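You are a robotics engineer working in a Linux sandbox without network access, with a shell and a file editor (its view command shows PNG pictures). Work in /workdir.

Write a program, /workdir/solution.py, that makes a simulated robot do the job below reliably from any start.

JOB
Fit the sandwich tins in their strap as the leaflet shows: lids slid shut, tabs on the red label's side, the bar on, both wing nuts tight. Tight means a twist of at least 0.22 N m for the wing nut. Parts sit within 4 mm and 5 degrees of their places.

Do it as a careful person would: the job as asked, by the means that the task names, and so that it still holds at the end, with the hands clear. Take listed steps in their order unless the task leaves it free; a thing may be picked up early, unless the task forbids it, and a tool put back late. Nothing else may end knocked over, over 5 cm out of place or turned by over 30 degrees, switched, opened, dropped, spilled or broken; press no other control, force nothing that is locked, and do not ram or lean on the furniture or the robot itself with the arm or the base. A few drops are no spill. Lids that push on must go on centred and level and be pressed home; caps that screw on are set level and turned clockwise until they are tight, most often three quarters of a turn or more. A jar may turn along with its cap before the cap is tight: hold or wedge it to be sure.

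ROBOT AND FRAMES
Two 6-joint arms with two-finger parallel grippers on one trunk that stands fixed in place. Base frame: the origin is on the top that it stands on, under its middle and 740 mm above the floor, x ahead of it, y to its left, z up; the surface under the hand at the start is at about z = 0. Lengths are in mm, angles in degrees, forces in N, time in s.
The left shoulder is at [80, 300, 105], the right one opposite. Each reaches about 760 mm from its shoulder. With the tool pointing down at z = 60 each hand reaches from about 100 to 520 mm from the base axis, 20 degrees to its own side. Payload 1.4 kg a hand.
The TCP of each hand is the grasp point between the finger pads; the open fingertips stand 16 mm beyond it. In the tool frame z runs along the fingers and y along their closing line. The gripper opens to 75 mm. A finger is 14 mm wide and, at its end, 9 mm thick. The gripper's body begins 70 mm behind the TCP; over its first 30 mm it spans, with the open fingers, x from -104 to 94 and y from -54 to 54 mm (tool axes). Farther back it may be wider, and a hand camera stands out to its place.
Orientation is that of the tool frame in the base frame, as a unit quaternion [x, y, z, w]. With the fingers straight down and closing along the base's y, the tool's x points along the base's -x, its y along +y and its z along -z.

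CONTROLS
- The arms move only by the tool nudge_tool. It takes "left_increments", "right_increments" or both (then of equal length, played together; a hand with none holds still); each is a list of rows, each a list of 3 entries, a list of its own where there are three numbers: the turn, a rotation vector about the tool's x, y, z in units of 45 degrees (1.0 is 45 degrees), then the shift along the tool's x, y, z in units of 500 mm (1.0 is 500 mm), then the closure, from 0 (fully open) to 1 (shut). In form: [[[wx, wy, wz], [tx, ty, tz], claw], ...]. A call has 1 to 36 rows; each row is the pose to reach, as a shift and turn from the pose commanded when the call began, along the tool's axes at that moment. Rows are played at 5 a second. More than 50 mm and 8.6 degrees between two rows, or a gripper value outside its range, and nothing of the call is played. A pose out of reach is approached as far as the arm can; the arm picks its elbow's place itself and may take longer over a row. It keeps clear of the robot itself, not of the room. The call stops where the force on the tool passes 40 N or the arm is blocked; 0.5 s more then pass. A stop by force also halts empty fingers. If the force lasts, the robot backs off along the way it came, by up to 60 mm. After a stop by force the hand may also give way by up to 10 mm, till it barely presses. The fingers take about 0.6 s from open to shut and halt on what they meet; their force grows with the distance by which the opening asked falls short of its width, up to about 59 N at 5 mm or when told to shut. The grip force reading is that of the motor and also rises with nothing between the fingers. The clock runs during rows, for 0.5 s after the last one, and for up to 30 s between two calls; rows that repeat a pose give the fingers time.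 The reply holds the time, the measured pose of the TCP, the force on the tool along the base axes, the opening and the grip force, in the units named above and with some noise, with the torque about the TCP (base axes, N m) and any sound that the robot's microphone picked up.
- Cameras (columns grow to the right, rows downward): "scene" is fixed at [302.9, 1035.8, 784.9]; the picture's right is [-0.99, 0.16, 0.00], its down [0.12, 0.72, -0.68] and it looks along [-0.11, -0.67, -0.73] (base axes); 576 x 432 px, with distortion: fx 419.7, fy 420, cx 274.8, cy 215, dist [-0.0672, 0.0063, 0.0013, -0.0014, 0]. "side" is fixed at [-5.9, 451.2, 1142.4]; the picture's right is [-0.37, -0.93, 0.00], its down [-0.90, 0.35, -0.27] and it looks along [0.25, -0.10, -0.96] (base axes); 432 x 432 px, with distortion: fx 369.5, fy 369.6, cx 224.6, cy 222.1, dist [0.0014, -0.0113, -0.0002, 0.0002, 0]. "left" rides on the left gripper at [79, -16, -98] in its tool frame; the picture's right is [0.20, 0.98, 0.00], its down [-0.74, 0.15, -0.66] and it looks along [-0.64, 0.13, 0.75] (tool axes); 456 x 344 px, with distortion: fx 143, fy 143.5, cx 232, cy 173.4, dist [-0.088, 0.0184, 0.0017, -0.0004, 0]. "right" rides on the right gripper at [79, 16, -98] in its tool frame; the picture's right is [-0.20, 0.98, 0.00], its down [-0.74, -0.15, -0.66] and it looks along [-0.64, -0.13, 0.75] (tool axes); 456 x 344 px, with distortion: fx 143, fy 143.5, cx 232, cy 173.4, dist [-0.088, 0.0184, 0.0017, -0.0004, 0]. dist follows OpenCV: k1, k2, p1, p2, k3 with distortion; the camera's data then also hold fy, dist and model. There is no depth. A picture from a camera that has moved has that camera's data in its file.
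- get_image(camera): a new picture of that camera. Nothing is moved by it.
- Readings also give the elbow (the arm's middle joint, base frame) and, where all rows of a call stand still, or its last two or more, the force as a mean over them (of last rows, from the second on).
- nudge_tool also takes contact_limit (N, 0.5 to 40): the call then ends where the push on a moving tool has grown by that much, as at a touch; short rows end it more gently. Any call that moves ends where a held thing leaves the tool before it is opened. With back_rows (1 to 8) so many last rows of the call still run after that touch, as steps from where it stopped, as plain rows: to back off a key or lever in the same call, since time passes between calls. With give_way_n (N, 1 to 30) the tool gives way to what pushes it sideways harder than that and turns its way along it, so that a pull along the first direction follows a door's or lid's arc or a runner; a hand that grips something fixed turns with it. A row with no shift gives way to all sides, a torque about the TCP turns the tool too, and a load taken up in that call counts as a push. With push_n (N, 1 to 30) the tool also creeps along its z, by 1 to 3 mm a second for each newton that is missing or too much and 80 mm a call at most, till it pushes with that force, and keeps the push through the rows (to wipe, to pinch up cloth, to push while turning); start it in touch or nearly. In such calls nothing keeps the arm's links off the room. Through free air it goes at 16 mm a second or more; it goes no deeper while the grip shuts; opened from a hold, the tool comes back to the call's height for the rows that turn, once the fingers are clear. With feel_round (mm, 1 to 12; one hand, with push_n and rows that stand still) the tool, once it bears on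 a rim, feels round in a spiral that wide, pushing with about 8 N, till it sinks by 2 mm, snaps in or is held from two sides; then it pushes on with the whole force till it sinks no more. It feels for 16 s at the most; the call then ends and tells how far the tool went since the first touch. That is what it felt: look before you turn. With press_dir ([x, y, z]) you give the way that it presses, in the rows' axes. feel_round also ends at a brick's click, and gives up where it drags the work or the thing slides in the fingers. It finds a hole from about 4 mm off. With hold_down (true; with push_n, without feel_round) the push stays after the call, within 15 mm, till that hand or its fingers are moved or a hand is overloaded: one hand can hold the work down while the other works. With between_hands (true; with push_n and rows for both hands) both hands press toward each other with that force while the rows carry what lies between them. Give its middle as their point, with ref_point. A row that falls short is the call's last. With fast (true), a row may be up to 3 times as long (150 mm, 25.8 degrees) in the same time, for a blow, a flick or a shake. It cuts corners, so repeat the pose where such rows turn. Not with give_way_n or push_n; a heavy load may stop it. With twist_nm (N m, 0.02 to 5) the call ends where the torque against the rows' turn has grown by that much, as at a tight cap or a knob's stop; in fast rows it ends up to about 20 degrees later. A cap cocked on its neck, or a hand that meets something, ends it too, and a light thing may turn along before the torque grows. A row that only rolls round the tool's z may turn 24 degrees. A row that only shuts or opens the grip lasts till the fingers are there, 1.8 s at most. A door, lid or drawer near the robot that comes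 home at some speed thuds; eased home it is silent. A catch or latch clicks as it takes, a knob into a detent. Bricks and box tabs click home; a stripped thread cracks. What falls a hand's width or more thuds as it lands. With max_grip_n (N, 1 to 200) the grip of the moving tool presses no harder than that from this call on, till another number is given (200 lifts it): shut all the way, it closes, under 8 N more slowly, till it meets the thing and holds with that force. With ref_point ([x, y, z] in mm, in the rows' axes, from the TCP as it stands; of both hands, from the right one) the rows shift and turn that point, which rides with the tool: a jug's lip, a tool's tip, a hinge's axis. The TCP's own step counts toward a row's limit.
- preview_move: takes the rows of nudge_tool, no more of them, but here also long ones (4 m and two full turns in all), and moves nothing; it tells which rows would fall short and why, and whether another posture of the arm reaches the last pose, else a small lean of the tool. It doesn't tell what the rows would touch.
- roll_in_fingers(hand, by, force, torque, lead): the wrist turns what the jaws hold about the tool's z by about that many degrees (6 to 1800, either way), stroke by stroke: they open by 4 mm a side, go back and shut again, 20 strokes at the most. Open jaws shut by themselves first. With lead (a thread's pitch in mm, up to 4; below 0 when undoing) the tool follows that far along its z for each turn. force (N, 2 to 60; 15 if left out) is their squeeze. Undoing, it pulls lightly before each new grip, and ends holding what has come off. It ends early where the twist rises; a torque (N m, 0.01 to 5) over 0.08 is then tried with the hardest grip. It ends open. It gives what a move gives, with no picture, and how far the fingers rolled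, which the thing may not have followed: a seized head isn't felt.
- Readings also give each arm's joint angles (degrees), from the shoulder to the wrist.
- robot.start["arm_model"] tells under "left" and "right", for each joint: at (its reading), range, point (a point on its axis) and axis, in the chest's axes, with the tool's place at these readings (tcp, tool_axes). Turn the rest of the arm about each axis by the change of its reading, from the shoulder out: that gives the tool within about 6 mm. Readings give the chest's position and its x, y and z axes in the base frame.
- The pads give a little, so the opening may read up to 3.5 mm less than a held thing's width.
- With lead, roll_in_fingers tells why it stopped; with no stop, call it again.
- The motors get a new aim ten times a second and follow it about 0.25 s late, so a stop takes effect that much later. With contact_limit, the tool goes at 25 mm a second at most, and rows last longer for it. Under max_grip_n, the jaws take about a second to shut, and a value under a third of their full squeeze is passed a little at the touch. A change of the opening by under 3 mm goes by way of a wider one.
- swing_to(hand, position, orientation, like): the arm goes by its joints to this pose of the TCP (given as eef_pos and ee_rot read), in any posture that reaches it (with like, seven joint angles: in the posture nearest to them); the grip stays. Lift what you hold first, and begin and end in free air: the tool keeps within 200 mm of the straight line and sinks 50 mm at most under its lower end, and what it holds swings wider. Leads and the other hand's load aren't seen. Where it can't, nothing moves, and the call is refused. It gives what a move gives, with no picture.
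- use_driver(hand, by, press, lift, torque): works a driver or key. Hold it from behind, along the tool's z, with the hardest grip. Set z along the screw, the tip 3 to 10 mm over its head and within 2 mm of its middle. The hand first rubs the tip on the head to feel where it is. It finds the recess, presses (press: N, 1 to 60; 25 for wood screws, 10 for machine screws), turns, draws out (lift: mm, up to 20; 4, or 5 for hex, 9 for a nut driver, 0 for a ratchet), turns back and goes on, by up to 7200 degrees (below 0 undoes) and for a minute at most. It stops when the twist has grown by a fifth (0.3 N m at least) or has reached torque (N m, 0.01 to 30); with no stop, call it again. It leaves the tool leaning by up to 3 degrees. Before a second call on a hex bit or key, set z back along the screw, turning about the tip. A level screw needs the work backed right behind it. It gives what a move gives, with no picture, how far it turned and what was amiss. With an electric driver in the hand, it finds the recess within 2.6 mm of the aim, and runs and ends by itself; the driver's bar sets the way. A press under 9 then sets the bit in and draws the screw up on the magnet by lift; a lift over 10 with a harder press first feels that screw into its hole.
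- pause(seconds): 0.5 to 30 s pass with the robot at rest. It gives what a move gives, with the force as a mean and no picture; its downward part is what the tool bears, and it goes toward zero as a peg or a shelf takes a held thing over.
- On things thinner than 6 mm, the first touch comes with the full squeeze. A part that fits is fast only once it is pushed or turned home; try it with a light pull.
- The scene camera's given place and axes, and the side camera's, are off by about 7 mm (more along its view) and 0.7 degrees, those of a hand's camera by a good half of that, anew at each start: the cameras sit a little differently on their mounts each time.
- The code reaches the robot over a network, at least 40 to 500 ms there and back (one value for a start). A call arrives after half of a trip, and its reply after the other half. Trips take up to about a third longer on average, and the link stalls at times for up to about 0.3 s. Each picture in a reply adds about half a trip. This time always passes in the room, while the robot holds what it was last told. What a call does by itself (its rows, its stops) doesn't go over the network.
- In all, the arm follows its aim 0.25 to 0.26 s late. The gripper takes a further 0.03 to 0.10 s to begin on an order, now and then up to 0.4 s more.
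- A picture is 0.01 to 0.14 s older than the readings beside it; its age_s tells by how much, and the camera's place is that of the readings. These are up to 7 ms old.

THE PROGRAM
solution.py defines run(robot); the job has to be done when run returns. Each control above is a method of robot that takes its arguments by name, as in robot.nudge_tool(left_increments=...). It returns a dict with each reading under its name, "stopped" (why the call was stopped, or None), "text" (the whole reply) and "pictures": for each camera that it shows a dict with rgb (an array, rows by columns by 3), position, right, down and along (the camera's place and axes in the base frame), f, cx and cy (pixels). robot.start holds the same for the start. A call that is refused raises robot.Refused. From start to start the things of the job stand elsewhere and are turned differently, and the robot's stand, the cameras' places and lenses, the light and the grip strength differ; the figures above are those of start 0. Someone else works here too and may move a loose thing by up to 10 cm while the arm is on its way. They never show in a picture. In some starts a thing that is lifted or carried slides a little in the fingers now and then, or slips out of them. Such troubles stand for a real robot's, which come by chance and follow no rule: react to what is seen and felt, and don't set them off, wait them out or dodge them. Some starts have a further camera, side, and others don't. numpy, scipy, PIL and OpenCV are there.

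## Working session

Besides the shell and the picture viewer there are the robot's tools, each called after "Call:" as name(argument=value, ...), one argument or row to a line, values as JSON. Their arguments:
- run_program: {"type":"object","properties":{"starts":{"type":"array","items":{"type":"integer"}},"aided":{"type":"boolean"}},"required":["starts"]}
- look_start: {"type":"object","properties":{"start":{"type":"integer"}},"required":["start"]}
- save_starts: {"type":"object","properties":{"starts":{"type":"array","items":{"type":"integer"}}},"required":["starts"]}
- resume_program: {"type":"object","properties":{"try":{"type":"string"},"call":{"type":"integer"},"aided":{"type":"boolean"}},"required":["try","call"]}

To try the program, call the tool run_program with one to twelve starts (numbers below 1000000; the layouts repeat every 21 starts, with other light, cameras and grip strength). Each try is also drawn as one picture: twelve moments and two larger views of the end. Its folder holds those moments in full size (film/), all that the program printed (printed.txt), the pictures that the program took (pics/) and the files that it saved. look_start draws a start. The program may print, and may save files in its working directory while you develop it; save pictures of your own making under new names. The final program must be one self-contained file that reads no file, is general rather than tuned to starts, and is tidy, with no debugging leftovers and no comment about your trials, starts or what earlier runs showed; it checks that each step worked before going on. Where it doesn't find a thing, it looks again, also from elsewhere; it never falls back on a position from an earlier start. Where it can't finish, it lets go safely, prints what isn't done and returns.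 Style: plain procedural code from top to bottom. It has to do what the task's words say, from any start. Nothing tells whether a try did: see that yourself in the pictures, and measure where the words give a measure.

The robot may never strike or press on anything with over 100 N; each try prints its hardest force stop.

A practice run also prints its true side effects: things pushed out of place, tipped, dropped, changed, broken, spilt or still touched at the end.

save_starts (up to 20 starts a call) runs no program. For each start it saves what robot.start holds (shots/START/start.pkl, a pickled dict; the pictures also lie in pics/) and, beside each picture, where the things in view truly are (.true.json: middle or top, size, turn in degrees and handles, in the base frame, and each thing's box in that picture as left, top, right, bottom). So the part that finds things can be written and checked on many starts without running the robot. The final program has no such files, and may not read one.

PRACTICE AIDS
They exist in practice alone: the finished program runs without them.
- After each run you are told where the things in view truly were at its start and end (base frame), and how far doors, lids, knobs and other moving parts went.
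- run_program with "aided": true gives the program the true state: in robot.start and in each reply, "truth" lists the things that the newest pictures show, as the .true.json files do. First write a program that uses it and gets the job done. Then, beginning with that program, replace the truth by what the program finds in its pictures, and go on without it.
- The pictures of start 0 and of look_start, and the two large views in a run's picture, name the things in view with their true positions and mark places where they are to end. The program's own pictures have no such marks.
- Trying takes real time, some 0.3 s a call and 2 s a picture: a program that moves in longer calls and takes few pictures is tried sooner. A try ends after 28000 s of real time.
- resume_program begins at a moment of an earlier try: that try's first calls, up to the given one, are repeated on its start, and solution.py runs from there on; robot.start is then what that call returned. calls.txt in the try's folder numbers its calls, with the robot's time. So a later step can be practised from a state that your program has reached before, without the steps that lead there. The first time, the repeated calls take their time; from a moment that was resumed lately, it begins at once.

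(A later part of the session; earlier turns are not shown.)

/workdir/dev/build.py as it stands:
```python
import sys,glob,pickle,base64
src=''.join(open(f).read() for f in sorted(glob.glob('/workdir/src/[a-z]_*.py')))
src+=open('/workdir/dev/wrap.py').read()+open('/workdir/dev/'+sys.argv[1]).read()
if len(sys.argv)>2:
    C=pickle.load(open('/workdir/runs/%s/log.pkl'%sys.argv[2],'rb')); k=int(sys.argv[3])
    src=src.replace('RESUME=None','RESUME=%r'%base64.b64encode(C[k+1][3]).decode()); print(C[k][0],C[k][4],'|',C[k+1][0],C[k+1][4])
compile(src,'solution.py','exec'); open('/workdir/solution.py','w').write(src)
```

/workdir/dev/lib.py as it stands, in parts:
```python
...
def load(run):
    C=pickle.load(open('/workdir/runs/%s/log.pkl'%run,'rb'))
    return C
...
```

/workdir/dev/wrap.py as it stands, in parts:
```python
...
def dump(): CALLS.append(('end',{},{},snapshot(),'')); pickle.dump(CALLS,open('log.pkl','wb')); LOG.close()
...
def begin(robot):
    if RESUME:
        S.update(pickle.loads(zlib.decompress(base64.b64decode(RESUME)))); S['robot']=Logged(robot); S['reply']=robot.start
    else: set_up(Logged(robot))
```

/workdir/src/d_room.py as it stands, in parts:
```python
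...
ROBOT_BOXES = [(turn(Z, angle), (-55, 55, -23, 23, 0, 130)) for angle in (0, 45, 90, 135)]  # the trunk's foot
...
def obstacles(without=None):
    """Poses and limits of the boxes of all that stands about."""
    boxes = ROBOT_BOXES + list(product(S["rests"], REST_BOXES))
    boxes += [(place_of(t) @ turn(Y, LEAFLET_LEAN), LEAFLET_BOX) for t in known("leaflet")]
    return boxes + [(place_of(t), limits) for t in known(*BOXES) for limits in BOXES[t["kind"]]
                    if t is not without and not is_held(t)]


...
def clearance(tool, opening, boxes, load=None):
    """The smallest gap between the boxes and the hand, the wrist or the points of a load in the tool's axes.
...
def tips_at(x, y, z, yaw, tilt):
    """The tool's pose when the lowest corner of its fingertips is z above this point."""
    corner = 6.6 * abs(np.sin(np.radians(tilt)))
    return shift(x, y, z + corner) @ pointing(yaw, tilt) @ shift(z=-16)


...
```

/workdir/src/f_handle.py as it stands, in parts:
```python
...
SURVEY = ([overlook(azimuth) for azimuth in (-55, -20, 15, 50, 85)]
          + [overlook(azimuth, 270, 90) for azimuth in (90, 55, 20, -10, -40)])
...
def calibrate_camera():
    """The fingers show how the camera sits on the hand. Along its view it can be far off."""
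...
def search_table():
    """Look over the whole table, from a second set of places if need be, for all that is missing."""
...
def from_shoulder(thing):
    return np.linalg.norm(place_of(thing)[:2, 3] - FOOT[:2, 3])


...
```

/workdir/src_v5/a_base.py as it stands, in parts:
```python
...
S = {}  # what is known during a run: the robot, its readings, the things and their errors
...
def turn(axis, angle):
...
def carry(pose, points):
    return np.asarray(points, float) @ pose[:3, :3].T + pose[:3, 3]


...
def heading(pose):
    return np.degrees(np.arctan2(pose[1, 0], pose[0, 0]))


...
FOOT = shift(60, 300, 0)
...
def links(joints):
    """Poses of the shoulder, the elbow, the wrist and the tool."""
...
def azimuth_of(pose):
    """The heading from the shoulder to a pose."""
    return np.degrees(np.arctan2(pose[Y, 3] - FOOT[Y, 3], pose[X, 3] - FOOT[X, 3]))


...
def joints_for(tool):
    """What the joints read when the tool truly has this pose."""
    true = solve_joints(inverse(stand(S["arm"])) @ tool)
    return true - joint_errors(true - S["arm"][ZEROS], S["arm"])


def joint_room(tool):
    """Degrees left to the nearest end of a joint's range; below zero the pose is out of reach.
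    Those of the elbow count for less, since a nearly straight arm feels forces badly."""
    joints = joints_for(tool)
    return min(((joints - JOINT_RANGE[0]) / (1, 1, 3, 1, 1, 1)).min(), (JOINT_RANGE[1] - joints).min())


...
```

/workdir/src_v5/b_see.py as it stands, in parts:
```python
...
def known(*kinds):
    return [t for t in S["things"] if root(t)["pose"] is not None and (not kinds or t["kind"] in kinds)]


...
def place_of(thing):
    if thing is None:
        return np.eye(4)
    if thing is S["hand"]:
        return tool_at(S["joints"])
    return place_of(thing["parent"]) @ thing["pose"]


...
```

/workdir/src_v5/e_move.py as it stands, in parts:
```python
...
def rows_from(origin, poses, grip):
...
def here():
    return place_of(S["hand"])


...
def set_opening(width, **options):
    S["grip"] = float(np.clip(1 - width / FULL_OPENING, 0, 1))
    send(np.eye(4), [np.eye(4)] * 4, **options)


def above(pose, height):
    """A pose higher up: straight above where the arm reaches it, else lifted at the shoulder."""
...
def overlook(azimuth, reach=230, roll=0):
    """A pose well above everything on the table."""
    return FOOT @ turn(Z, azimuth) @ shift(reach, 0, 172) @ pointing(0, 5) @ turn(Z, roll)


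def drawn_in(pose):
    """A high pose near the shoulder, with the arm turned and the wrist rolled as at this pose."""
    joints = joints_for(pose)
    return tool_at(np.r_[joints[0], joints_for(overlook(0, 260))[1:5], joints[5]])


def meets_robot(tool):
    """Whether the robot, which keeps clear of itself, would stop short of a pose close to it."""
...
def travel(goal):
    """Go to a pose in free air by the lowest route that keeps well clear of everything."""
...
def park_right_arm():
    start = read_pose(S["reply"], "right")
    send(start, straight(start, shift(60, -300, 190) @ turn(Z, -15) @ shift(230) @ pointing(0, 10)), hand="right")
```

```bash
cd /workdir/runs; grep -E "^#(475|481) preview" 038_start152/log.txt | cut -c1-125 | uniq -c | head -30; awk '{n=substr($1,2)+0} n>=449&&n<=500' 038_start149/log.txt | grep -v preview | cut -c1-130 | head -12; grep -E "^#449 preview" 038_start149/log.txt | cut -c1-125 | uniq -c | head; python - <<'E'
import json,glob
for f in glob.glob('/workdir/shots/2/pics/*.true.json'):
    T=json.load(open(f)); T=T if isinstance(T,list) else T['things']
    print(f[-22:],[(t['centre'],t['yaw']) for t in T if 'nut' in t['name']])
E
```

```text
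      1 #475 preview left hand would fall short: row 5, 6 (row 5: the arm would meet the robot's body; short by 28.0 mm a
      1 #475 preview left hand would fall short: row 5, 6 (row 5: the arm would meet the robot's body; short by 24.0 mm a
      1 #475 preview left hand would fall short: row 5, 6 (row 5: the arm would meet the robot's body; short by 30.0 mm a
      2 #475 preview left hand would fall short: row 5, 6 (row 5: the arm would meet the robot's body; short by 22.0 mm a
      1 #475 preview left hand would fall short: row 5, 6 (row 5: the arm would meet the robot's body; short by 28.0 mm a
      1 #475 preview left hand would fall short: row 5, 6 (row 5: the arm would meet the robot's body; short by 30.0 mm a
      1 #475 preview left hand would fall short: row 5, 6 (row 5: the arm would meet the robot's body; short by 32.0 mm a
      1 #475 preview left hand would fall short: row 5, 6 (row 5: the arm would meet the robot's body; short by 14.0 mm a
      1 #475 preview left hand would fall short: row 5, 6 (row 5: the arm would meet the robot's body; short by 18.0 mm a
      1 #475 preview left hand would fall short: row 5, 6 (row 5: the arm would meet the robot's body; short by 28.0 mm a
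      1 #475 preview left hand would fall short: row 5, 6 (row 5: the arm would meet the robot's body; short by 16.0 mm a
      1 #475 preview left hand would fall short: row 5, 6 (row 5: the arm would meet the robot's body; short by 26.0 mm a
      1 #475 preview left hand would fall short: row 5, 6 (row 5: the arm would meet the robot's body; short by 33.0 mm a
      1 #475 preview left hand would fall short: row 5, 6 (row 5: the arm would meet the robot's body; short by 15.0 mm a
      1 #475 preview left hand would fall short: row 5, 6 (row 5: the arm would meet the robot's body; short by 10.0 mm a
      1 #475 preview left hand would fall short: row 5, 6 (row 5: the arm would meet the robot's body; short by 11.0 mm a
      1 #475 preview left hand would fall short: row 5, 6 (row 5: the arm would meet the robot's body; short by 30.0 mm a
      1 #475 preview left hand would fall short: row 5, 6 (row 5: the arm would meet the robot's body; short by 15.0 mm a
      1 #475 preview left hand would fall short: row 5, 6 (row 5: the arm would meet the robot's body; short by 12.0 mm a
      1 #475 preview left hand would fall short: row 5, 6 (row 5: the arm would meet the robot's body; short by 17.0 mm a
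      1 #475 preview left hand would fall short: row 5, 6 (row 5: the arm would meet the robot's body; short by 9.0 mm an
      1 #475 preview left hand would fall short: row 5, 6 (row 5: the arm would meet the robot's body; short by 10.0 mm a
      1 #475 preview left hand would fall short: row 5, 6 (row 5: the arm would meet the robot's body; short by 29.0 mm a
      1 #475 preview left hand would fall short: row 5, 6 (row 5: the arm would meet the robot's body; short by 7.0 mm an
      1 #475 preview left hand would fall short: row 5, 6 (row 5: the arm would meet the robot's body; short by 14.0 mm a
      1 #475 preview left hand would fall short: row 5, 6 (row 5: the arm would meet the robot's body; short by 18.0 mm a
      1 #475 preview left hand would fall short: row 5, 6 (row 5: the arm would meet the robot's body; short by 6.0 mm an
      1 #475 preview left hand would fall short: row 5, 6 (row 5: the arm would meet the robot's body; short by 12.0 mm a
      1 #475 preview left hand would fall short: row 5, 6 (row 5: the arm would meet the robot's body; short by 6.0 mm an
      1 #475 preview left hand would fall short: row 5, 6 (row 5: the arm would meet the robot's body; short by 4.0 mm an
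#449 tight True 12 [  -0.1 -180.    60.8    0.     0.1  -72.6] 0.76
#449 NO PLAN nut [ 134.7  344.9    0.    -0.    -0.  -178.9]
#455 FALLEN nut [np.float64(0.45), np.float64(0.32), np.float64(0.32), np.float64(0.1)] [139.2 350.7   0.    0.    0.  -39.3]
#475 plan nut 88 [(121, 3.8, 90, True)]
#479 nut lies? 1.2 1.0 0.84 [0. 0. 1.]
#486 grip nut [-1.  -1.1  0.1  0.  -0.1  0.2] 0.81 [0.4, 1.3, -0.3]
#489 held 2.4 [-0.1  0.  -0.1 -0.  -0.1  0.6] 0.87
#489 carry nut 9 11 [19, 16, 16, 16, 16]
#496 nut lies? 1.57 1.29 0.83 [0. 0. 1.]
#496 plan nut 250 [(0, 35, 0, False)]
      1 #449 preview left hand would fall short: row 5, 6 (row 5: the arm would meet the robot's body; short by 12.0 mm a
      1 #449 preview left hand would fall short: row 5, 6 (row 5: the arm would meet the robot's body; short by 8.0 mm an
      1 #449 preview left hand would fall short: row 5, 6 (row 5: the arm would meet the robot's body; short by 9.0 mm an
      1 #449 preview left hand would fall short: row 5, 6 (row 5: the arm would meet the robot's body; short by 12.0 mm a
      1 #449 preview left hand would fall short: row 5, 6 (row 5: the arm would meet the robot's body; short by 9.0 mm an
      1 #449 preview left hand would fall short: row 5, 6 (row 5: the arm would meet the robot's body; short by 13.0 mm a
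      1 #449 preview left hand would fall short: row 6 (row 6: the arm would meet the robot's body; short by 34.0 mm and 
      1 #449 preview left hand would fall short: row 5, 6 (row 5: the arm would meet the robot's body; short by 6.0 mm an
      1 #449 preview left hand would fall short: row 6 (row 6: the arm would meet the robot's body; short by 37.0 mm and 
      1 #449 preview left hand would fall short: row 6 (row 6: the arm would meet the robot's body; short by 36.0 mm and 
ics/000_side.true.json [([119.0, 85.0, 11.0], -59.0)]
cs/000_scene.true.json [([119.0, 85.0, 11.0], -59.0)]
cs/000_right.true.json [([119.0, 85.0, 11.0], -59.0)]
ics/000_left.true.json [([119.0, 85.0, 11.0], -59.0)]
```

```bash
cd /workdir; cat > dev/y16.py <<'E'
def run(robot):
    begin(robot); park_right_arm(); travel(overlook(30)); set_opening(30); out={}
    try:
        for r in (85,100,118):
            for tilt in (-36,-24,-12,0,12,24):
                line='%3d %3d '%(r,tilt)
                for h in range(-120,121,15):
                    tool=FOOT@turn(Z,35)@tips_at(r,0,4,h,tilt); c='.'
                    if joint_room(tool)<0: c='j'
                    else:
                        high=np.linspace(joints_for(drawn_in(here())),joints_for(drawn_in(tool)),4)
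                        poses=[links(j)[3] for j in (*high,joints_for(above(tool,35)),joints_for(tool))]
                        text=robot.preview_move(left_increments=rows_from(links(S["aim"])[3],poses,S["grip"]))["text"]
                        c='R' if 'would meet' in text else '?' if 'short' in text else '.'
                        out[r,tilt,h]=text
                    line+=c+('m' if clearance(tool,30,ROBOT_BOXES)<0 else ' ')+' '
                print(line)
    finally: pickle.dump(out,open('out.pkl','wb')); dump()
E
python dev/build.py y16.py
```

```text
(no output)
```

Call:
run_program(
  starts=[9],
)

```text
start 9: the program ran to its end; ended at 68 s after 295 calls; force stops 0; side effects: none; picture: runs/045_start9/film.png
truly, at the start (base frame, mm): tin strap middle [332.0, 288.0, 39.0], turned -92.0 degrees; sandwich tin middle [243.0, 543.0, 24.0], turned -94.0 degrees; sliding lid middle [186.0, 12.0, 13.0], turned -92.0 degrees; sandwich tin middle [272.0, 678.0, 24.0], turned -86.0 degrees; sliding lid middle [206.0, -123.0, 13.0], turned -91.0 degrees; sandwich tin middle [391.0, 545.0, 24.0], turned -75.0 degrees; sliding lid middle [327.0, 25.0, 13.0], turned -89.0 degrees; sandwich tin middle [471.0, 631.0, 24.0], turned -88.0 degrees; sliding lid middle [371.0, -137.0, 13.0], turned -83.0 degrees; locking bar middle [444.0, 267.0, 18.0], turned -90.0 degrees; wing nut middle [202.0, 334.0, 11.0], turned -90.0 degrees; wing nut middle [203.0, 109.0, 11.0], turned -76.0 degrees; bar rest middle [444.0, 267.0, 7.0], turned -90.0 degrees; tin strap leaflet middle [585.0, 262.0, 133.0], turned -91.0 degrees
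truly, at the end (base frame, mm): tin strap middle [332.0, 288.0, 39.0], turned -92.0 degrees; sandwich tin middle [243.0, 543.0, 24.0], turned -94.0 degrees; sliding lid middle [186.0, 12.0, 13.0], turned -92.0 degrees; sandwich tin middle [272.0, 678.0, 24.0], turned -86.0 degrees; sliding lid middle [206.0, -123.0, 13.0], turned -91.0 degrees; sandwich tin middle [391.0, 545.0, 24.0], turned -75.0 degrees; sliding lid middle [327.0, 25.0, 13.0], turned -89.0 degrees; sandwich tin middle [471.0, 631.0, 24.0], turned -88.0 degrees; sliding lid middle [371.0, -137.0, 13.0], turned -83.0 degrees; locking bar middle [444.0, 267.0, 18.0], turned -90.0 degrees; wing nut middle [202.0, 334.0, 11.0], turned -90.0 degrees; wing nut middle [203.0, 109.0, 11.0], turned -76.0 degrees; bar rest middle [444.0, 267.0, 7.0], turned -90.0 degrees; tin strap leaflet middle [585.0, 262.0, 133.0], turned -91.0 degrees
 85 -36 Rm Rm Rm Rm Rm Rm Rm Rm .m .m .m Rm Rm Rm Rm Rm Rm 
 85 -24 Rm Rm Rm Rm Rm Rm Rm Rm Rm Rm Rm Rm Rm Rm Rm Rm Rm 
 85 -12 Rm Rm Rm Rm Rm Rm Rm Rm Rm Rm Rm Rm Rm Rm Rm Rm Rm 
 85   0 Rm Rm Rm Rm Rm Rm Rm Rm Rm Rm Rm Rm Rm Rm Rm Rm Rm 
 85  12 Rm Rm Rm Rm Rm Rm Rm Rm Rm Rm Rm Rm Rm Rm Rm Rm Rm 
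 85  24 jm jm Rm Rm Rm Rm Rm Rm Rm Rm Rm Rm Rm Rm Rm jm jm 
100 -36 Rm Rm .m .m .m .m .m .m .m .m .m .m Rm Rm Rm Rm Rm 
100 -24 Rm Rm Rm .m Rm Rm Rm Rm Rm .m .m .m R  Rm Rm Rm Rm 
100 -12 Rm Rm Rm Rm .m Rm Rm Rm Rm Rm .m .m R  Rm Rm Rm Rm 
100   0 Rm Rm Rm Rm Rm Rm Rm Rm Rm Rm .m .m Rm Rm Rm Rm Rm 
100  12 Rm Rm Rm Rm Rm Rm Rm Rm Rm Rm Rm Rm Rm Rm Rm Rm Rm 
100  24 jm jm Rm Rm Rm Rm Rm Rm Rm Rm Rm Rm Rm Rm Rm jm jm 
118 -36 Rm .m .m .m .m .m .m .m .m .m .m .m .m .m Rm Rm Rm 
118 -24 Rm .m .  .  .m .m .  .  .  .  .  .  .  .  R  Rm Rm 
118 -12 Rm Rm .m .  .m Rm Rm Rm Rm .m .m .  .  .  Rm Rm Rm 
118   0 Rm Rm .m .  .m Rm Rm Rm Rm Rm .m .  .  .  Rm Rm Rm 
118  12 jm Rm Rm Rm Rm Rm Rm Rm Rm Rm .m .  Rm Rm Rm Rm jm 
118  24 jm jm Rm Rm Rm Rm Rm Rm Rm Rm Rm Rm Rm Rm Rm jm jm
```

```bash
cd /workdir; cat > dev/y16.py <<'E'
def run(robot):
    begin(robot); park_right_arm(); travel(SURVEY[0]); calibrate_camera(); search_table(); out={}
    try:
        nut=min(known('nut'),key=from_shoulder); P=place_of(nut); boxes=obstacles(without=nut); travel(overlook(20)); set_opening(30)
        if np.linalg.norm(carry(P,(0,12,0))[:2]-FOOT[:2,3])<from_shoulder(nut): P=P@turn(Z,180)
        print('r %.0f wing %.0f'%(from_shoulder(nut),(heading(P)+90-azimuth_of(P)+180)%360-180),S['arm'][:6])
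        for y in (12,15):
            for tilt in (-36,-30,-24,-12):
                line='%3d %3d '%(y,tilt)
                for skew in (-60,-50,-40,-30,-20,-10,0,10,20):
                    tool=P@tips_at(0,y,11,90+skew,tilt)
                    c='j' if joint_room(tool)<0 else 'R' if meets_robot(tool) else '.'
                    line+='%s%3d '%(c,clearance(tool,30,boxes))
                out[y,tilt]=line
        for k in (-36,-30,-24,-12): print(out[12,k],'|',out[15,k][8:])
    finally: dump()
E
python dev/build.py y16.py
```

```text
(no output)
```

Call:
run_program(
  starts=[2,23,44,65,149,152,47],
)

```text
start 2: the program ran to its end; ended at 80 s after 100 calls; force stops 0; side effects: none; picture: runs/046_start2/film.png
truly, at the start (base frame, mm): tin strap middle [313.0, 270.0, 39.0], turned -90.0 degrees; sandwich tin middle [264.0, 535.0, 24.0], turned -73.0 degrees; sliding lid middle [224.0, -5.0, 13.0], turned -93.0 degrees; sandwich tin middle [160.0, 652.0, 24.0], turned -99.0 degrees; sliding lid middle [172.0, -108.0, 13.0], turned -97.0 degrees; sandwich tin middle [415.0, 523.0, 24.0], turned -91.0 degrees; sliding lid middle [381.0, 4.0, 13.0], turned -95.0 degrees; sandwich tin middle [457.0, 652.0, 24.0], turned -78.0 degrees; sliding lid middle [473.0, -100.0, 13.0], turned -120.0 degrees; locking bar middle [441.0, 275.0, 18.0], turned -95.0 degrees; wing nut middle [119.0, 85.0, 11.0], turned -59.0 degrees; bar rest middle [441.0, 275.0, 7.0], turned -95.0 degrees; tin strap leaflet middle [608.0, 264.0, 133.0], turned -91.0 degrees
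truly, at the end (base frame, mm): tin strap middle [313.0, 270.0, 39.0], turned -90.0 degrees; sandwich tin middle [264.0, 535.0, 24.0], turned -73.0 degrees; sliding lid middle [224.0, -5.0, 13.0], turned -93.0 degrees; sandwich tin middle [160.0, 652.0, 24.0], turned -99.0 degrees; sliding lid middle [172.0, -108.0, 13.0], turned -97.0 degrees; sandwich tin middle [415.0, 523.0, 24.0], turned -91.0 degrees; sliding lid middle [381.0, 4.0, 13.0], turned -95.0 degrees; sandwich tin middle [457.0, 652.0, 24.0], turned -78.0 degrees; sliding lid middle [473.0, -100.0, 13.0], turned -120.0 degrees; locking bar middle [441.0, 275.0, 18.0], turned -95.0 degrees; wing nut middle [136.0, 343.0, 11.0], turned -89.0 degrees; wing nut middle [119.0, 85.0, 11.0], turned -59.0 degrees; bar rest middle [441.0, 275.0, 7.0], turned -95.0 degrees; tin strap leaflet middle [608.0, 264.0, 133.0], turned -91.0 degrees
r 87 wing 62 [-0.   0.9 -0.4  0.1  0.4 -2.3]
 12 -36 .-13 . -5 .  1 .  8 .  8 . 10 R  3 R -3 R -3  | .-13 . -5 .  1 .  8 .  8 . 12 .  6 R -1 R  0 
 12 -30 .  0 .  3 .  3 .  3 .  2 .  3 R  4 R -2 R -4  | .  0 .  4 .  5 .  4 .  3 .  4 .  6 R  0 R -1 
 12 -24 R -9 . -9 . -8 . -8 . -7 . -2 R  4 R -1 R -5  | R -8 . -8 . -7 . -7 . -6 . -2 .  4 R  0 R -3 
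 12 -12 R-22 R-21 R-21 .-21 .-11 .  0 R  4 R -2 R-10  | R-21 R-21 R-21 .-21 .-13 . -2 R  4 R  0 R -7

start 23: the program ran to its end; ended at 75 s after 100 calls; force stops 0; side effects: none; picture: runs/046_start23/film.png
truly, at the start (base frame, mm): tin strap middle [313.0, 270.0, 39.0], turned -90.0 degrees; sandwich tin middle [264.0, 535.0, 24.0], turned -73.0 degrees; sliding lid middle [224.0, -5.0, 13.0], turned -93.0 degrees; sandwich tin middle [160.0, 652.0, 24.0], turned -99.0 degrees; sliding lid middle [172.0, -108.0, 13.0], turned -97.0 degrees; sandwich tin middle [415.0, 523.0, 24.0], turned -91.0 degrees; sliding lid middle [381.0, 4.0, 13.0], turned -95.0 degrees; sandwich tin middle [457.0, 652.0, 24.0], turned -78.0 degrees; sliding lid middle [473.0, -100.0, 13.0], turned -120.0 degrees; locking bar middle [441.0, 275.0, 18.0], turned -95.0 degrees; wing nut middle [136.0, 343.0, 11.0], turned -89.0 degrees; wing nut middle [119.0, 85.0, 11.0], turned -59.0 degrees; bar rest middle [441.0, 275.0, 7.0], turned -95.0 degrees; tin strap leaflet middle [608.0, 264.0, 133.0], turned -91.0 degrees
truly, at the end (base frame, mm): tin strap middle [313.0, 270.0, 39.0], turned -90.0 degrees; sandwich tin middle [264.0, 535.0, 24.0], turned -73.0 degrees; sliding lid middle [224.0, -5.0, 13.0], turned -93.0 degrees; sandwich tin middle [160.0, 652.0, 24.0], turned -99.0 degrees; sliding lid middle [172.0, -108.0, 13.0], turned -97.0 degrees; sandwich tin middle [415.0, 523.0, 24.0], turned -91.0 degrees; sliding lid middle [381.0, 4.0, 13.0], turned -95.0 degrees; sandwich tin middle [457.0, 652.0, 24.0], turned -78.0 degrees; sliding lid middle [473.0, -100.0, 13.0], turned -120.0 degrees; locking bar middle [441.0, 275.0, 18.0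], turned -95.0 degrees; wing nut middle [136.0, 343.0, 11.0], turned -89.0 degrees; wing nut middle [119.0, 85.0, 11.0], turned -59.0 degrees; bar rest middle [441.0, 275.0, 7.0], turned -95.0 degrees; tin strap leaflet middle [608.0, 264.0, 133.0], turned -91.0 degrees
r 87 wing 58 [ 0.   0.7 -0.3  0.2  0.4 -2.1]
 12 -36 .-10 . -5 . -2 .  7 .  8 .  9 .  6 R  0 R -2  | .-10 . -5 . -2 .  7 .  8 .  9 .  9 R  2 R -2 
 12 -30 .  0 .  3 .  4 .  3 .  2 .  3 .  6 R  0 R -3  | .  0 .  5 .  5 .  5 .  4 .  4 .  7 R  2 R -1 
 12 -24 R -9 R -8 . -8 . -8 . -8 . -3 .  2 R  0 R -4  | R -8 R -7 . -7 . -7 . -7 . -3 .  2 R  3 R -1 
 12 -12 R-22 R-21 R-21 .-21 .-15 . -4 .  2 R  0 R -7  | R-21 R-21 R-21 .-21 .-16 . -5 .  3 R  3 R -4

start 44: the program ran to its end; ended at 80 s after 100 calls; force stops 0; side effects: none; picture: runs/046_start44/film.png
truly, at the start (base frame, mm): tin strap middle [313.0, 270.0, 39.0], turned -90.0 degrees; sandwich tin middle [264.0, 535.0, 24.0], turned -73.0 degrees; sliding lid middle [224.0, -5.0, 13.0], turned -93.0 degrees; sandwich tin middle [160.0, 652.0, 24.0], turned -99.0 degrees; sliding lid middle [172.0, -108.0, 13.0], turned -97.0 degrees; sandwich tin middle [415.0, 523.0, 24.0], turned -91.0 degrees; sliding lid middle [381.0, 4.0, 13.0], turned -95.0 degrees; sandwich tin middle [457.0, 652.0, 24.0], turned -78.0 degrees; sliding lid middle [473.0, -100.0, 13.0], turned -120.0 degrees; locking bar middle [441.0, 275.0, 18.0], turned -95.0 degrees; wing nut middle [136.0, 343.0, 11.0], turned -89.0 degrees; wing nut middle [119.0, 85.0, 11.0], turned -59.0 degrees; bar rest middle [441.0, 275.0, 7.0], turned -95.0 degrees; tin strap leaflet middle [608.0, 264.0, 133.0], turned -91.0 degrees
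truly, at the end (base frame, mm): tin strap middle [313.0, 270.0, 39.0], turned -90.0 degrees; sandwich tin middle [264.0, 535.0, 24.0], turned -73.0 degrees; sliding lid middle [224.0, -5.0, 13.0], turned -93.0 degrees; sandwich tin middle [160.0, 652.0, 24.0], turned -99.0 degrees; sliding lid middle [172.0, -108.0, 13.0], turned -97.0 degrees; sandwich tin middle [415.0, 523.0, 24.0], turned -91.0 degrees; sliding lid middle [381.0, 4.0, 13.0], turned -95.0 degrees; sandwich tin middle [457.0, 652.0, 24.0], turned -78.0 degrees; sliding lid middle [473.0, -100.0, 13.0], turned -120.0 degrees; locking bar middle [441.0, 275.0, 18.0], turned -95.0 degrees; wing nut middle [136.0, 343.0, 11.0], turned -89.0 degrees; wing nut middle [119.0, 85.0, 11.0], turned -59.0 degrees; bar rest middle [441.0, 275.0, 7.0], turned -95.0 degrees; tin strap leaflet middle [608.0, 264.0, 133.0], turned -91.0 degrees
r 86 wing 79 [ 0.   0.9 -0.3  0.1  0.4 -2. ]
 12 -36 .  2 .  7 .  8 R  8 R  2 R -4 R -5 R-10 R-15  | .  3 .  8 .  8 R 10 R  4 R -2 R -6 R-10 R-15 
 12 -30 .  0 .  0 . -1 R  0 R  2 R -4 R -6 R-10 R-15  | .  0 .  0 .  0 R  0 R  2 R -2 R -6 R-11 R-15 
 12 -24 .-11 .-11 .-10 R -6 R  0 R -3 R -7 R-12 R-18  | .-10 .-10 .-10 R -7 R  0 R -1 R -6 R-12 R-16 
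 12 -12 R-21 .-21 R-16 R -5 R  0 R -3 R-11 R-19 R-28  | R-21 R-21 R-17 R -7 R  0 R -1 R -9 R-17 R-26

start 65: the program ran to its end; ended at 80 s after 100 calls; force stops 0; side effects: none; picture: runs/046_start65/film.png
truly, at the start (base frame, mm): tin strap middle [313.0, 270.0, 39.0], turned -90.0 degrees; sandwich tin middle [264.0, 535.0, 24.0], turned -73.0 degrees; sliding lid middle [224.0, -5.0, 13.0], turned -93.0 degrees; sandwich tin middle [160.0, 652.0, 24.0], turned -99.0 degrees; sliding lid middle [172.0, -108.0, 13.0], turned -97.0 degrees; sandwich tin middle [415.0, 523.0, 24.0], turned -91.0 degrees; sliding lid middle [381.0, 4.0, 13.0], turned -95.0 degrees; sandwich tin middle [457.0, 652.0, 24.0], turned -78.0 degrees; sliding lid middle [473.0, -100.0, 13.0], turned -120.0 degrees; locking bar middle [441.0, 275.0, 18.0], turned -95.0 degrees; wing nut middle [136.0, 343.0, 11.0], turned -89.0 degrees; wing nut middle [119.0, 85.0, 11.0], turned -59.0 degrees; bar rest middle [441.0, 275.0, 7.0], turned -95.0 degrees; tin strap leaflet middle [608.0, 264.0, 133.0], turned -91.0 degrees
truly, at the end (base frame, mm): tin strap middle [313.0, 270.0, 39.0], turned -90.0 degrees; sandwich tin middle [264.0, 535.0, 24.0], turned -73.0 degrees; sliding lid middle [224.0, -5.0, 13.0], turned -93.0 degrees; sandwich tin middle [160.0, 652.0, 24.0], turned -99.0 degrees; sliding lid middle [172.0, -108.0, 13.0], turned -97.0 degrees; sandwich tin middle [415.0, 523.0, 24.0], turned -91.0 degrees; sliding lid middle [381.0, 4.0, 13.0], turned -95.0 degrees; sandwich tin middle [457.0, 652.0, 24.0], turned -78.0 degrees; sliding lid middle [473.0, -100.0, 13.0], turned -120.0 degrees; locking bar middle [441.0, 275.0, 18.0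], turned -95.0 degrees; wing nut middle [136.0, 343.0, 11.0], turned -89.0 degrees; wing nut middle [119.0, 85.0, 11.0], turned -59.0 degrees; bar rest middle [441.0, 275.0, 7.0], turned -95.0 degrees; tin strap leaflet middle [608.0, 264.0, 133.0], turned -91.0 degrees
r 87 wing 60 [-0.   0.8 -0.1  0.   0.5 -2.1]
 12 -36 .-10 . -5 . -1 .  7 .  8 . 11 .  5 R -2 R -1  | .-13 . -5 . -1 .  8 .  8 . 10 .  7 R  0 R -1 
 12 -30 .  0 .  3 .  3 .  3 .  2 .  3 .  5 R -1 R -2  | .  0 .  4 .  5 .  5 .  4 .  4 .  7 R  1 R -3 
 12 -24 R -9 R -9 . -8 . -8 . -8 . -3 .  3 R  0 R -4  | R -8 R -8 . -7 . -7 . -7 . -3 .  3 R  2 R -2 
 12 -12 R-22 R-21 R-21 .-21 .-13 . -2 R  3 R  0 R -8  | R-21 R-21 R-21 .-21 .-15 . -4 .  3 R  2 R -5

start 149: the program ran to its end; ended at 90 s after 100 calls; force stops 0; side effects: none; picture: runs/046_start149/film.png
truly, at the start (base frame, mm): tin strap middle [313.0, 270.0, 39.0], turned -90.0 degrees; sandwich tin middle [264.0, 535.0, 24.0], turned -73.0 degrees; sliding lid middle [224.0, -5.0, 13.0], turned -93.0 degrees; sandwich tin middle [160.0, 652.0, 24.0], turned -99.0 degrees; sliding lid middle [172.0, -108.0, 13.0], turned -97.0 degrees; sandwich tin middle [415.0, 523.0, 24.0], turned -91.0 degrees; sliding lid middle [381.0, 4.0, 13.0], turned -95.0 degrees; sandwich tin middle [457.0, 652.0, 24.0], turned -78.0 degrees; sliding lid middle [473.0, -100.0, 13.0], turned -120.0 degrees; locking bar middle [441.0, 275.0, 18.0], turned -95.0 degrees; wing nut middle [136.0, 343.0, 11.0], turned -89.0 degrees; wing nut middle [119.0, 85.0, 11.0], turned -59.0 degrees; bar rest middle [441.0, 275.0, 7.0], turned -95.0 degrees; tin strap leaflet middle [608.0, 264.0, 133.0], turned -91.0 degrees
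truly, at the end (base frame, mm): tin strap middle [313.0, 270.0, 39.0], turned -90.0 degrees; sandwich tin middle [264.0, 535.0, 24.0], turned -73.0 degrees; sliding lid middle [224.0, -5.0, 13.0], turned -93.0 degrees; sandwich tin middle [160.0, 652.0, 24.0], turned -99.0 degrees; sliding lid middle [172.0, -108.0, 13.0], turned -97.0 degrees; sandwich tin middle [415.0, 523.0, 24.0], turned -91.0 degrees; sliding lid middle [381.0, 4.0, 13.0], turned -95.0 degrees; sandwich tin middle [457.0, 652.0, 24.0], turned -78.0 degrees; sliding lid middle [473.0, -100.0, 13.0], turned -120.0 degrees; locking bar middle [441.0, 275.0, 18.0], turned -95.0 degrees; wing nut middle [136.0, 343.0, 11.0], turned -89.0 degrees; wing nut middle [119.0, 85.0, 11.0], turned -59.0 degrees; bar rest middle [441.0, 275.0, 7.0], turned -95.0 degrees; tin strap leaflet middle [608.0, 264.0, 133.0], turned -91.0 degrees
r 88 wing 61 [-0.   0.8 -0.2  0.1  0.5 -2.4]
 12 -36 .-14 . -5 .  0 .  8 .  8 . 10 R  4 R -3 R -2  | .-14 . -5 .  0 .  8 .  8 . 13 .  6 R  0 R  0 
 12 -30 .  0 .  3 .  4 .  3 .  2 .  3 .  4 R -2 R -3  | .  0 .  5 .  5 .  5 .  4 .  5 .  7 R  0 R -1 
 12 -24 R -9 . -8 . -8 . -8 . -7 . -2 .  4 R -1 R -4  | R -8 . -7 . -7 . -7 . -6 . -2 .  4 R  1 R -3 
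 12 -12 R-22 R-21 .-21 .-21 .-12 . -1 R  4 R -1 R -9  | R-21 R-21 R-21 .-21 .-13 . -2 R  4 R  1 R -7

start 152: the program ran to its end; ended at 72 s after 59 calls; force stops 0; side effects: none; picture: runs/046_start152/film.png
truly, at the start (base frame, mm): tin strap middle [306.0, 274.0, 39.0], turned -87.0 degrees; sandwich tin middle [222.0, 545.0, 24.0], turned -92.0 degrees; sliding lid middle [267.0, 2.0, 13.0], turned -102.0 degrees; sandwich tin middle [146.0, 650.0, 24.0], turned -78.0 degrees; sliding lid middle [268.0, -146.0, 13.0], turned -59.0 degrees; sandwich tin middle [384.0, 530.0, 24.0], turned -92.0 degrees; sliding lid middle [413.0, 10.0, 13.0], turned -91.0 degrees; sandwich tin middle [458.0, 665.0, 24.0], turned -85.0 degrees; sliding lid middle [464.0, -119.0, 13.0], turned -99.0 degrees; locking bar middle [432.0, 292.0, 18.0], turned -87.0 degrees; wing nut middle [112.0, 401.0, 11.0], turned -79.0 degrees; wing nut middle [183.0, 148.0, 11.0], turned -43.0 degrees; bar rest middle [432.0, 292.0, 7.0], turned -87.0 degrees; tin strap leaflet middle [601.0, 288.0, 133.0], turned -83.0 degrees
truly, at the end (base frame, mm): tin strap middle [306.0, 274.0, 39.0], turned -87.0 degrees; sandwich tin middle [222.0, 545.0, 24.0], turned -92.0 degrees; sliding lid middle [267.0, 2.0, 13.0], turned -102.0 degrees; sandwich tin middle [146.0, 650.0, 24.0], turned -78.0 degrees; sliding lid middle [268.0, -146.0, 13.0], turned -59.0 degrees; sandwich tin middle [384.0, 530.0, 24.0], turned -92.0 degrees; sliding lid middle [413.0, 10.0, 13.0], turned -91.0 degrees; sandwich tin middle [458.0, 665.0, 24.0], turned -85.0 degrees; sliding lid middle [464.0, -119.0, 13.0], turned -99.0 degrees; locking bar middle [432.0, 292.0, 18.0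], turned -87.0 degrees; wing nut middle [112.0, 401.0, 11.0], turned -79.0 degrees; wing nut middle [183.0, 148.0, 11.0], turned -43.0 degrees; bar rest middle [432.0, 292.0, 7.0], turned -87.0 degrees; tin strap leaflet middle [601.0, 288.0, 133.0], turned -83.0 degrees
r 121 wing -1 [-0.   0.5 -0.7 -1.8  0.2  1.2]
 12 -36 j 17 j 17 j 17 j 17 j 17 j 17 R 17 R 17 R 17  | j 17 j 17 j 17 j 17 j 17 R 17 R 17 R 17 R 17 
 12 -30 j 18 j 21 j 27 j 29 j 30 R 30 R 30 R 30 R 30  | j 21 j 24 j 29 j 30 j 30 R 30 R 30 R 30 R 30 
 12 -24 j 10 j 10 j 14 j 17 j 20 R 23 R 24 R 26 R 26  | j 13 j 13 j 16 j 20 j 23 R 25 R 27 R 28 R 29 
 12 -12 j  3 j -7 j-11 j -9 j -8 R -6 R -5 R -3 R -1  | j  5 j -4 j -8 j -6 j -5 R -3 R -2 R  0 R  1

start 47: the program ran to its end; ended at 120 s after 100 calls; force stops 0; side effects: none; picture: runs/046_start47/film.png
truly, at the start (base frame, mm): tin strap middle [306.0, 274.0, 39.0], turned -87.0 degrees; sandwich tin middle [222.0, 545.0, 24.0], turned -92.0 degrees; sliding lid middle [267.0, 2.0, 13.0], turned -102.0 degrees; sandwich tin middle [146.0, 650.0, 24.0], turned -78.0 degrees; sliding lid middle [268.0, -146.0, 13.0], turned -59.0 degrees; sandwich tin middle [384.0, 530.0, 24.0], turned -92.0 degrees; sliding lid middle [413.0, 10.0, 13.0], turned -91.0 degrees; sandwich tin middle [458.0, 665.0, 24.0], turned -85.0 degrees; sliding lid middle [464.0, -119.0, 13.0], turned -99.0 degrees; locking bar middle [432.0, 292.0, 18.0], turned -87.0 degrees; wing nut middle [112.0, 401.0, 11.0], turned -79.0 degrees; wing nut middle [183.0, 148.0, 11.0], turned -43.0 degrees; bar rest middle [432.0, 292.0, 7.0], turned -87.0 degrees; tin strap leaflet middle [601.0, 288.0, 133.0], turned -83.0 degrees
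truly, at the end (base frame, mm): tin strap middle [306.0, 274.0, 39.0], turned -87.0 degrees; sandwich tin middle [222.0, 545.0, 24.0], turned -92.0 degrees; sliding lid middle [267.0, 2.0, 13.0], turned -102.0 degrees; sandwich tin middle [146.0, 650.0, 24.0], turned -78.0 degrees; sliding lid middle [268.0, -146.0, 13.0], turned -59.0 degrees; sandwich tin middle [384.0, 530.0, 24.0], turned -92.0 degrees; sliding lid middle [413.0, 10.0, 13.0], turned -91.0 degrees; sandwich tin middle [458.0, 665.0, 24.0], turned -85.0 degrees; sliding lid middle [464.0, -119.0, 13.0], turned -99.0 degrees; locking bar middle [432.0, 292.0, 18.0], turned -87.0 degrees; wing nut middle [112.0, 401.0, 11.0], turned -79.0 degrees; wing nut middle [183.0, 148.0, 11.0], turned -43.0 degrees; bar rest middle [432.0, 292.0, 7.0], turned -87.0 degrees; tin strap leaflet middle [601.0, 288.0, 133.0], turned -83.0 degrees
r 120 wing 41 [-0.   0.5 -0.9 -1.6  0.3  0.8]
 12 -36 .-15 .-17 .-18 .-16 .-16 .  3 . 10 . 13 R  9  | .-15 .-14 .-16 .-18 .-17 .  3 .  9 . 14 R 12 
 12 -30 .-16 .-17 .-17 .-17 .-17 .  3 . 13 R 13 R  9  | .-13 .-16 .-16 .-16 .-17 .  3 . 14 . 13 R 12 
 12 -24 . -5 . -5 . -5 . -5 . -5 .  5 R 12 R 11 R 10  | . -5 . -5 . -5 . -5 . -5 .  6 . 13 R 12 R 12 
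 12 -12 R-12 R-11 R -9 . -7 . -6 R -2 R  6 R  9 R 10  | R-10 R -8 R -7 . -5 . -3 .  0 R  7 R  9 R 10
```

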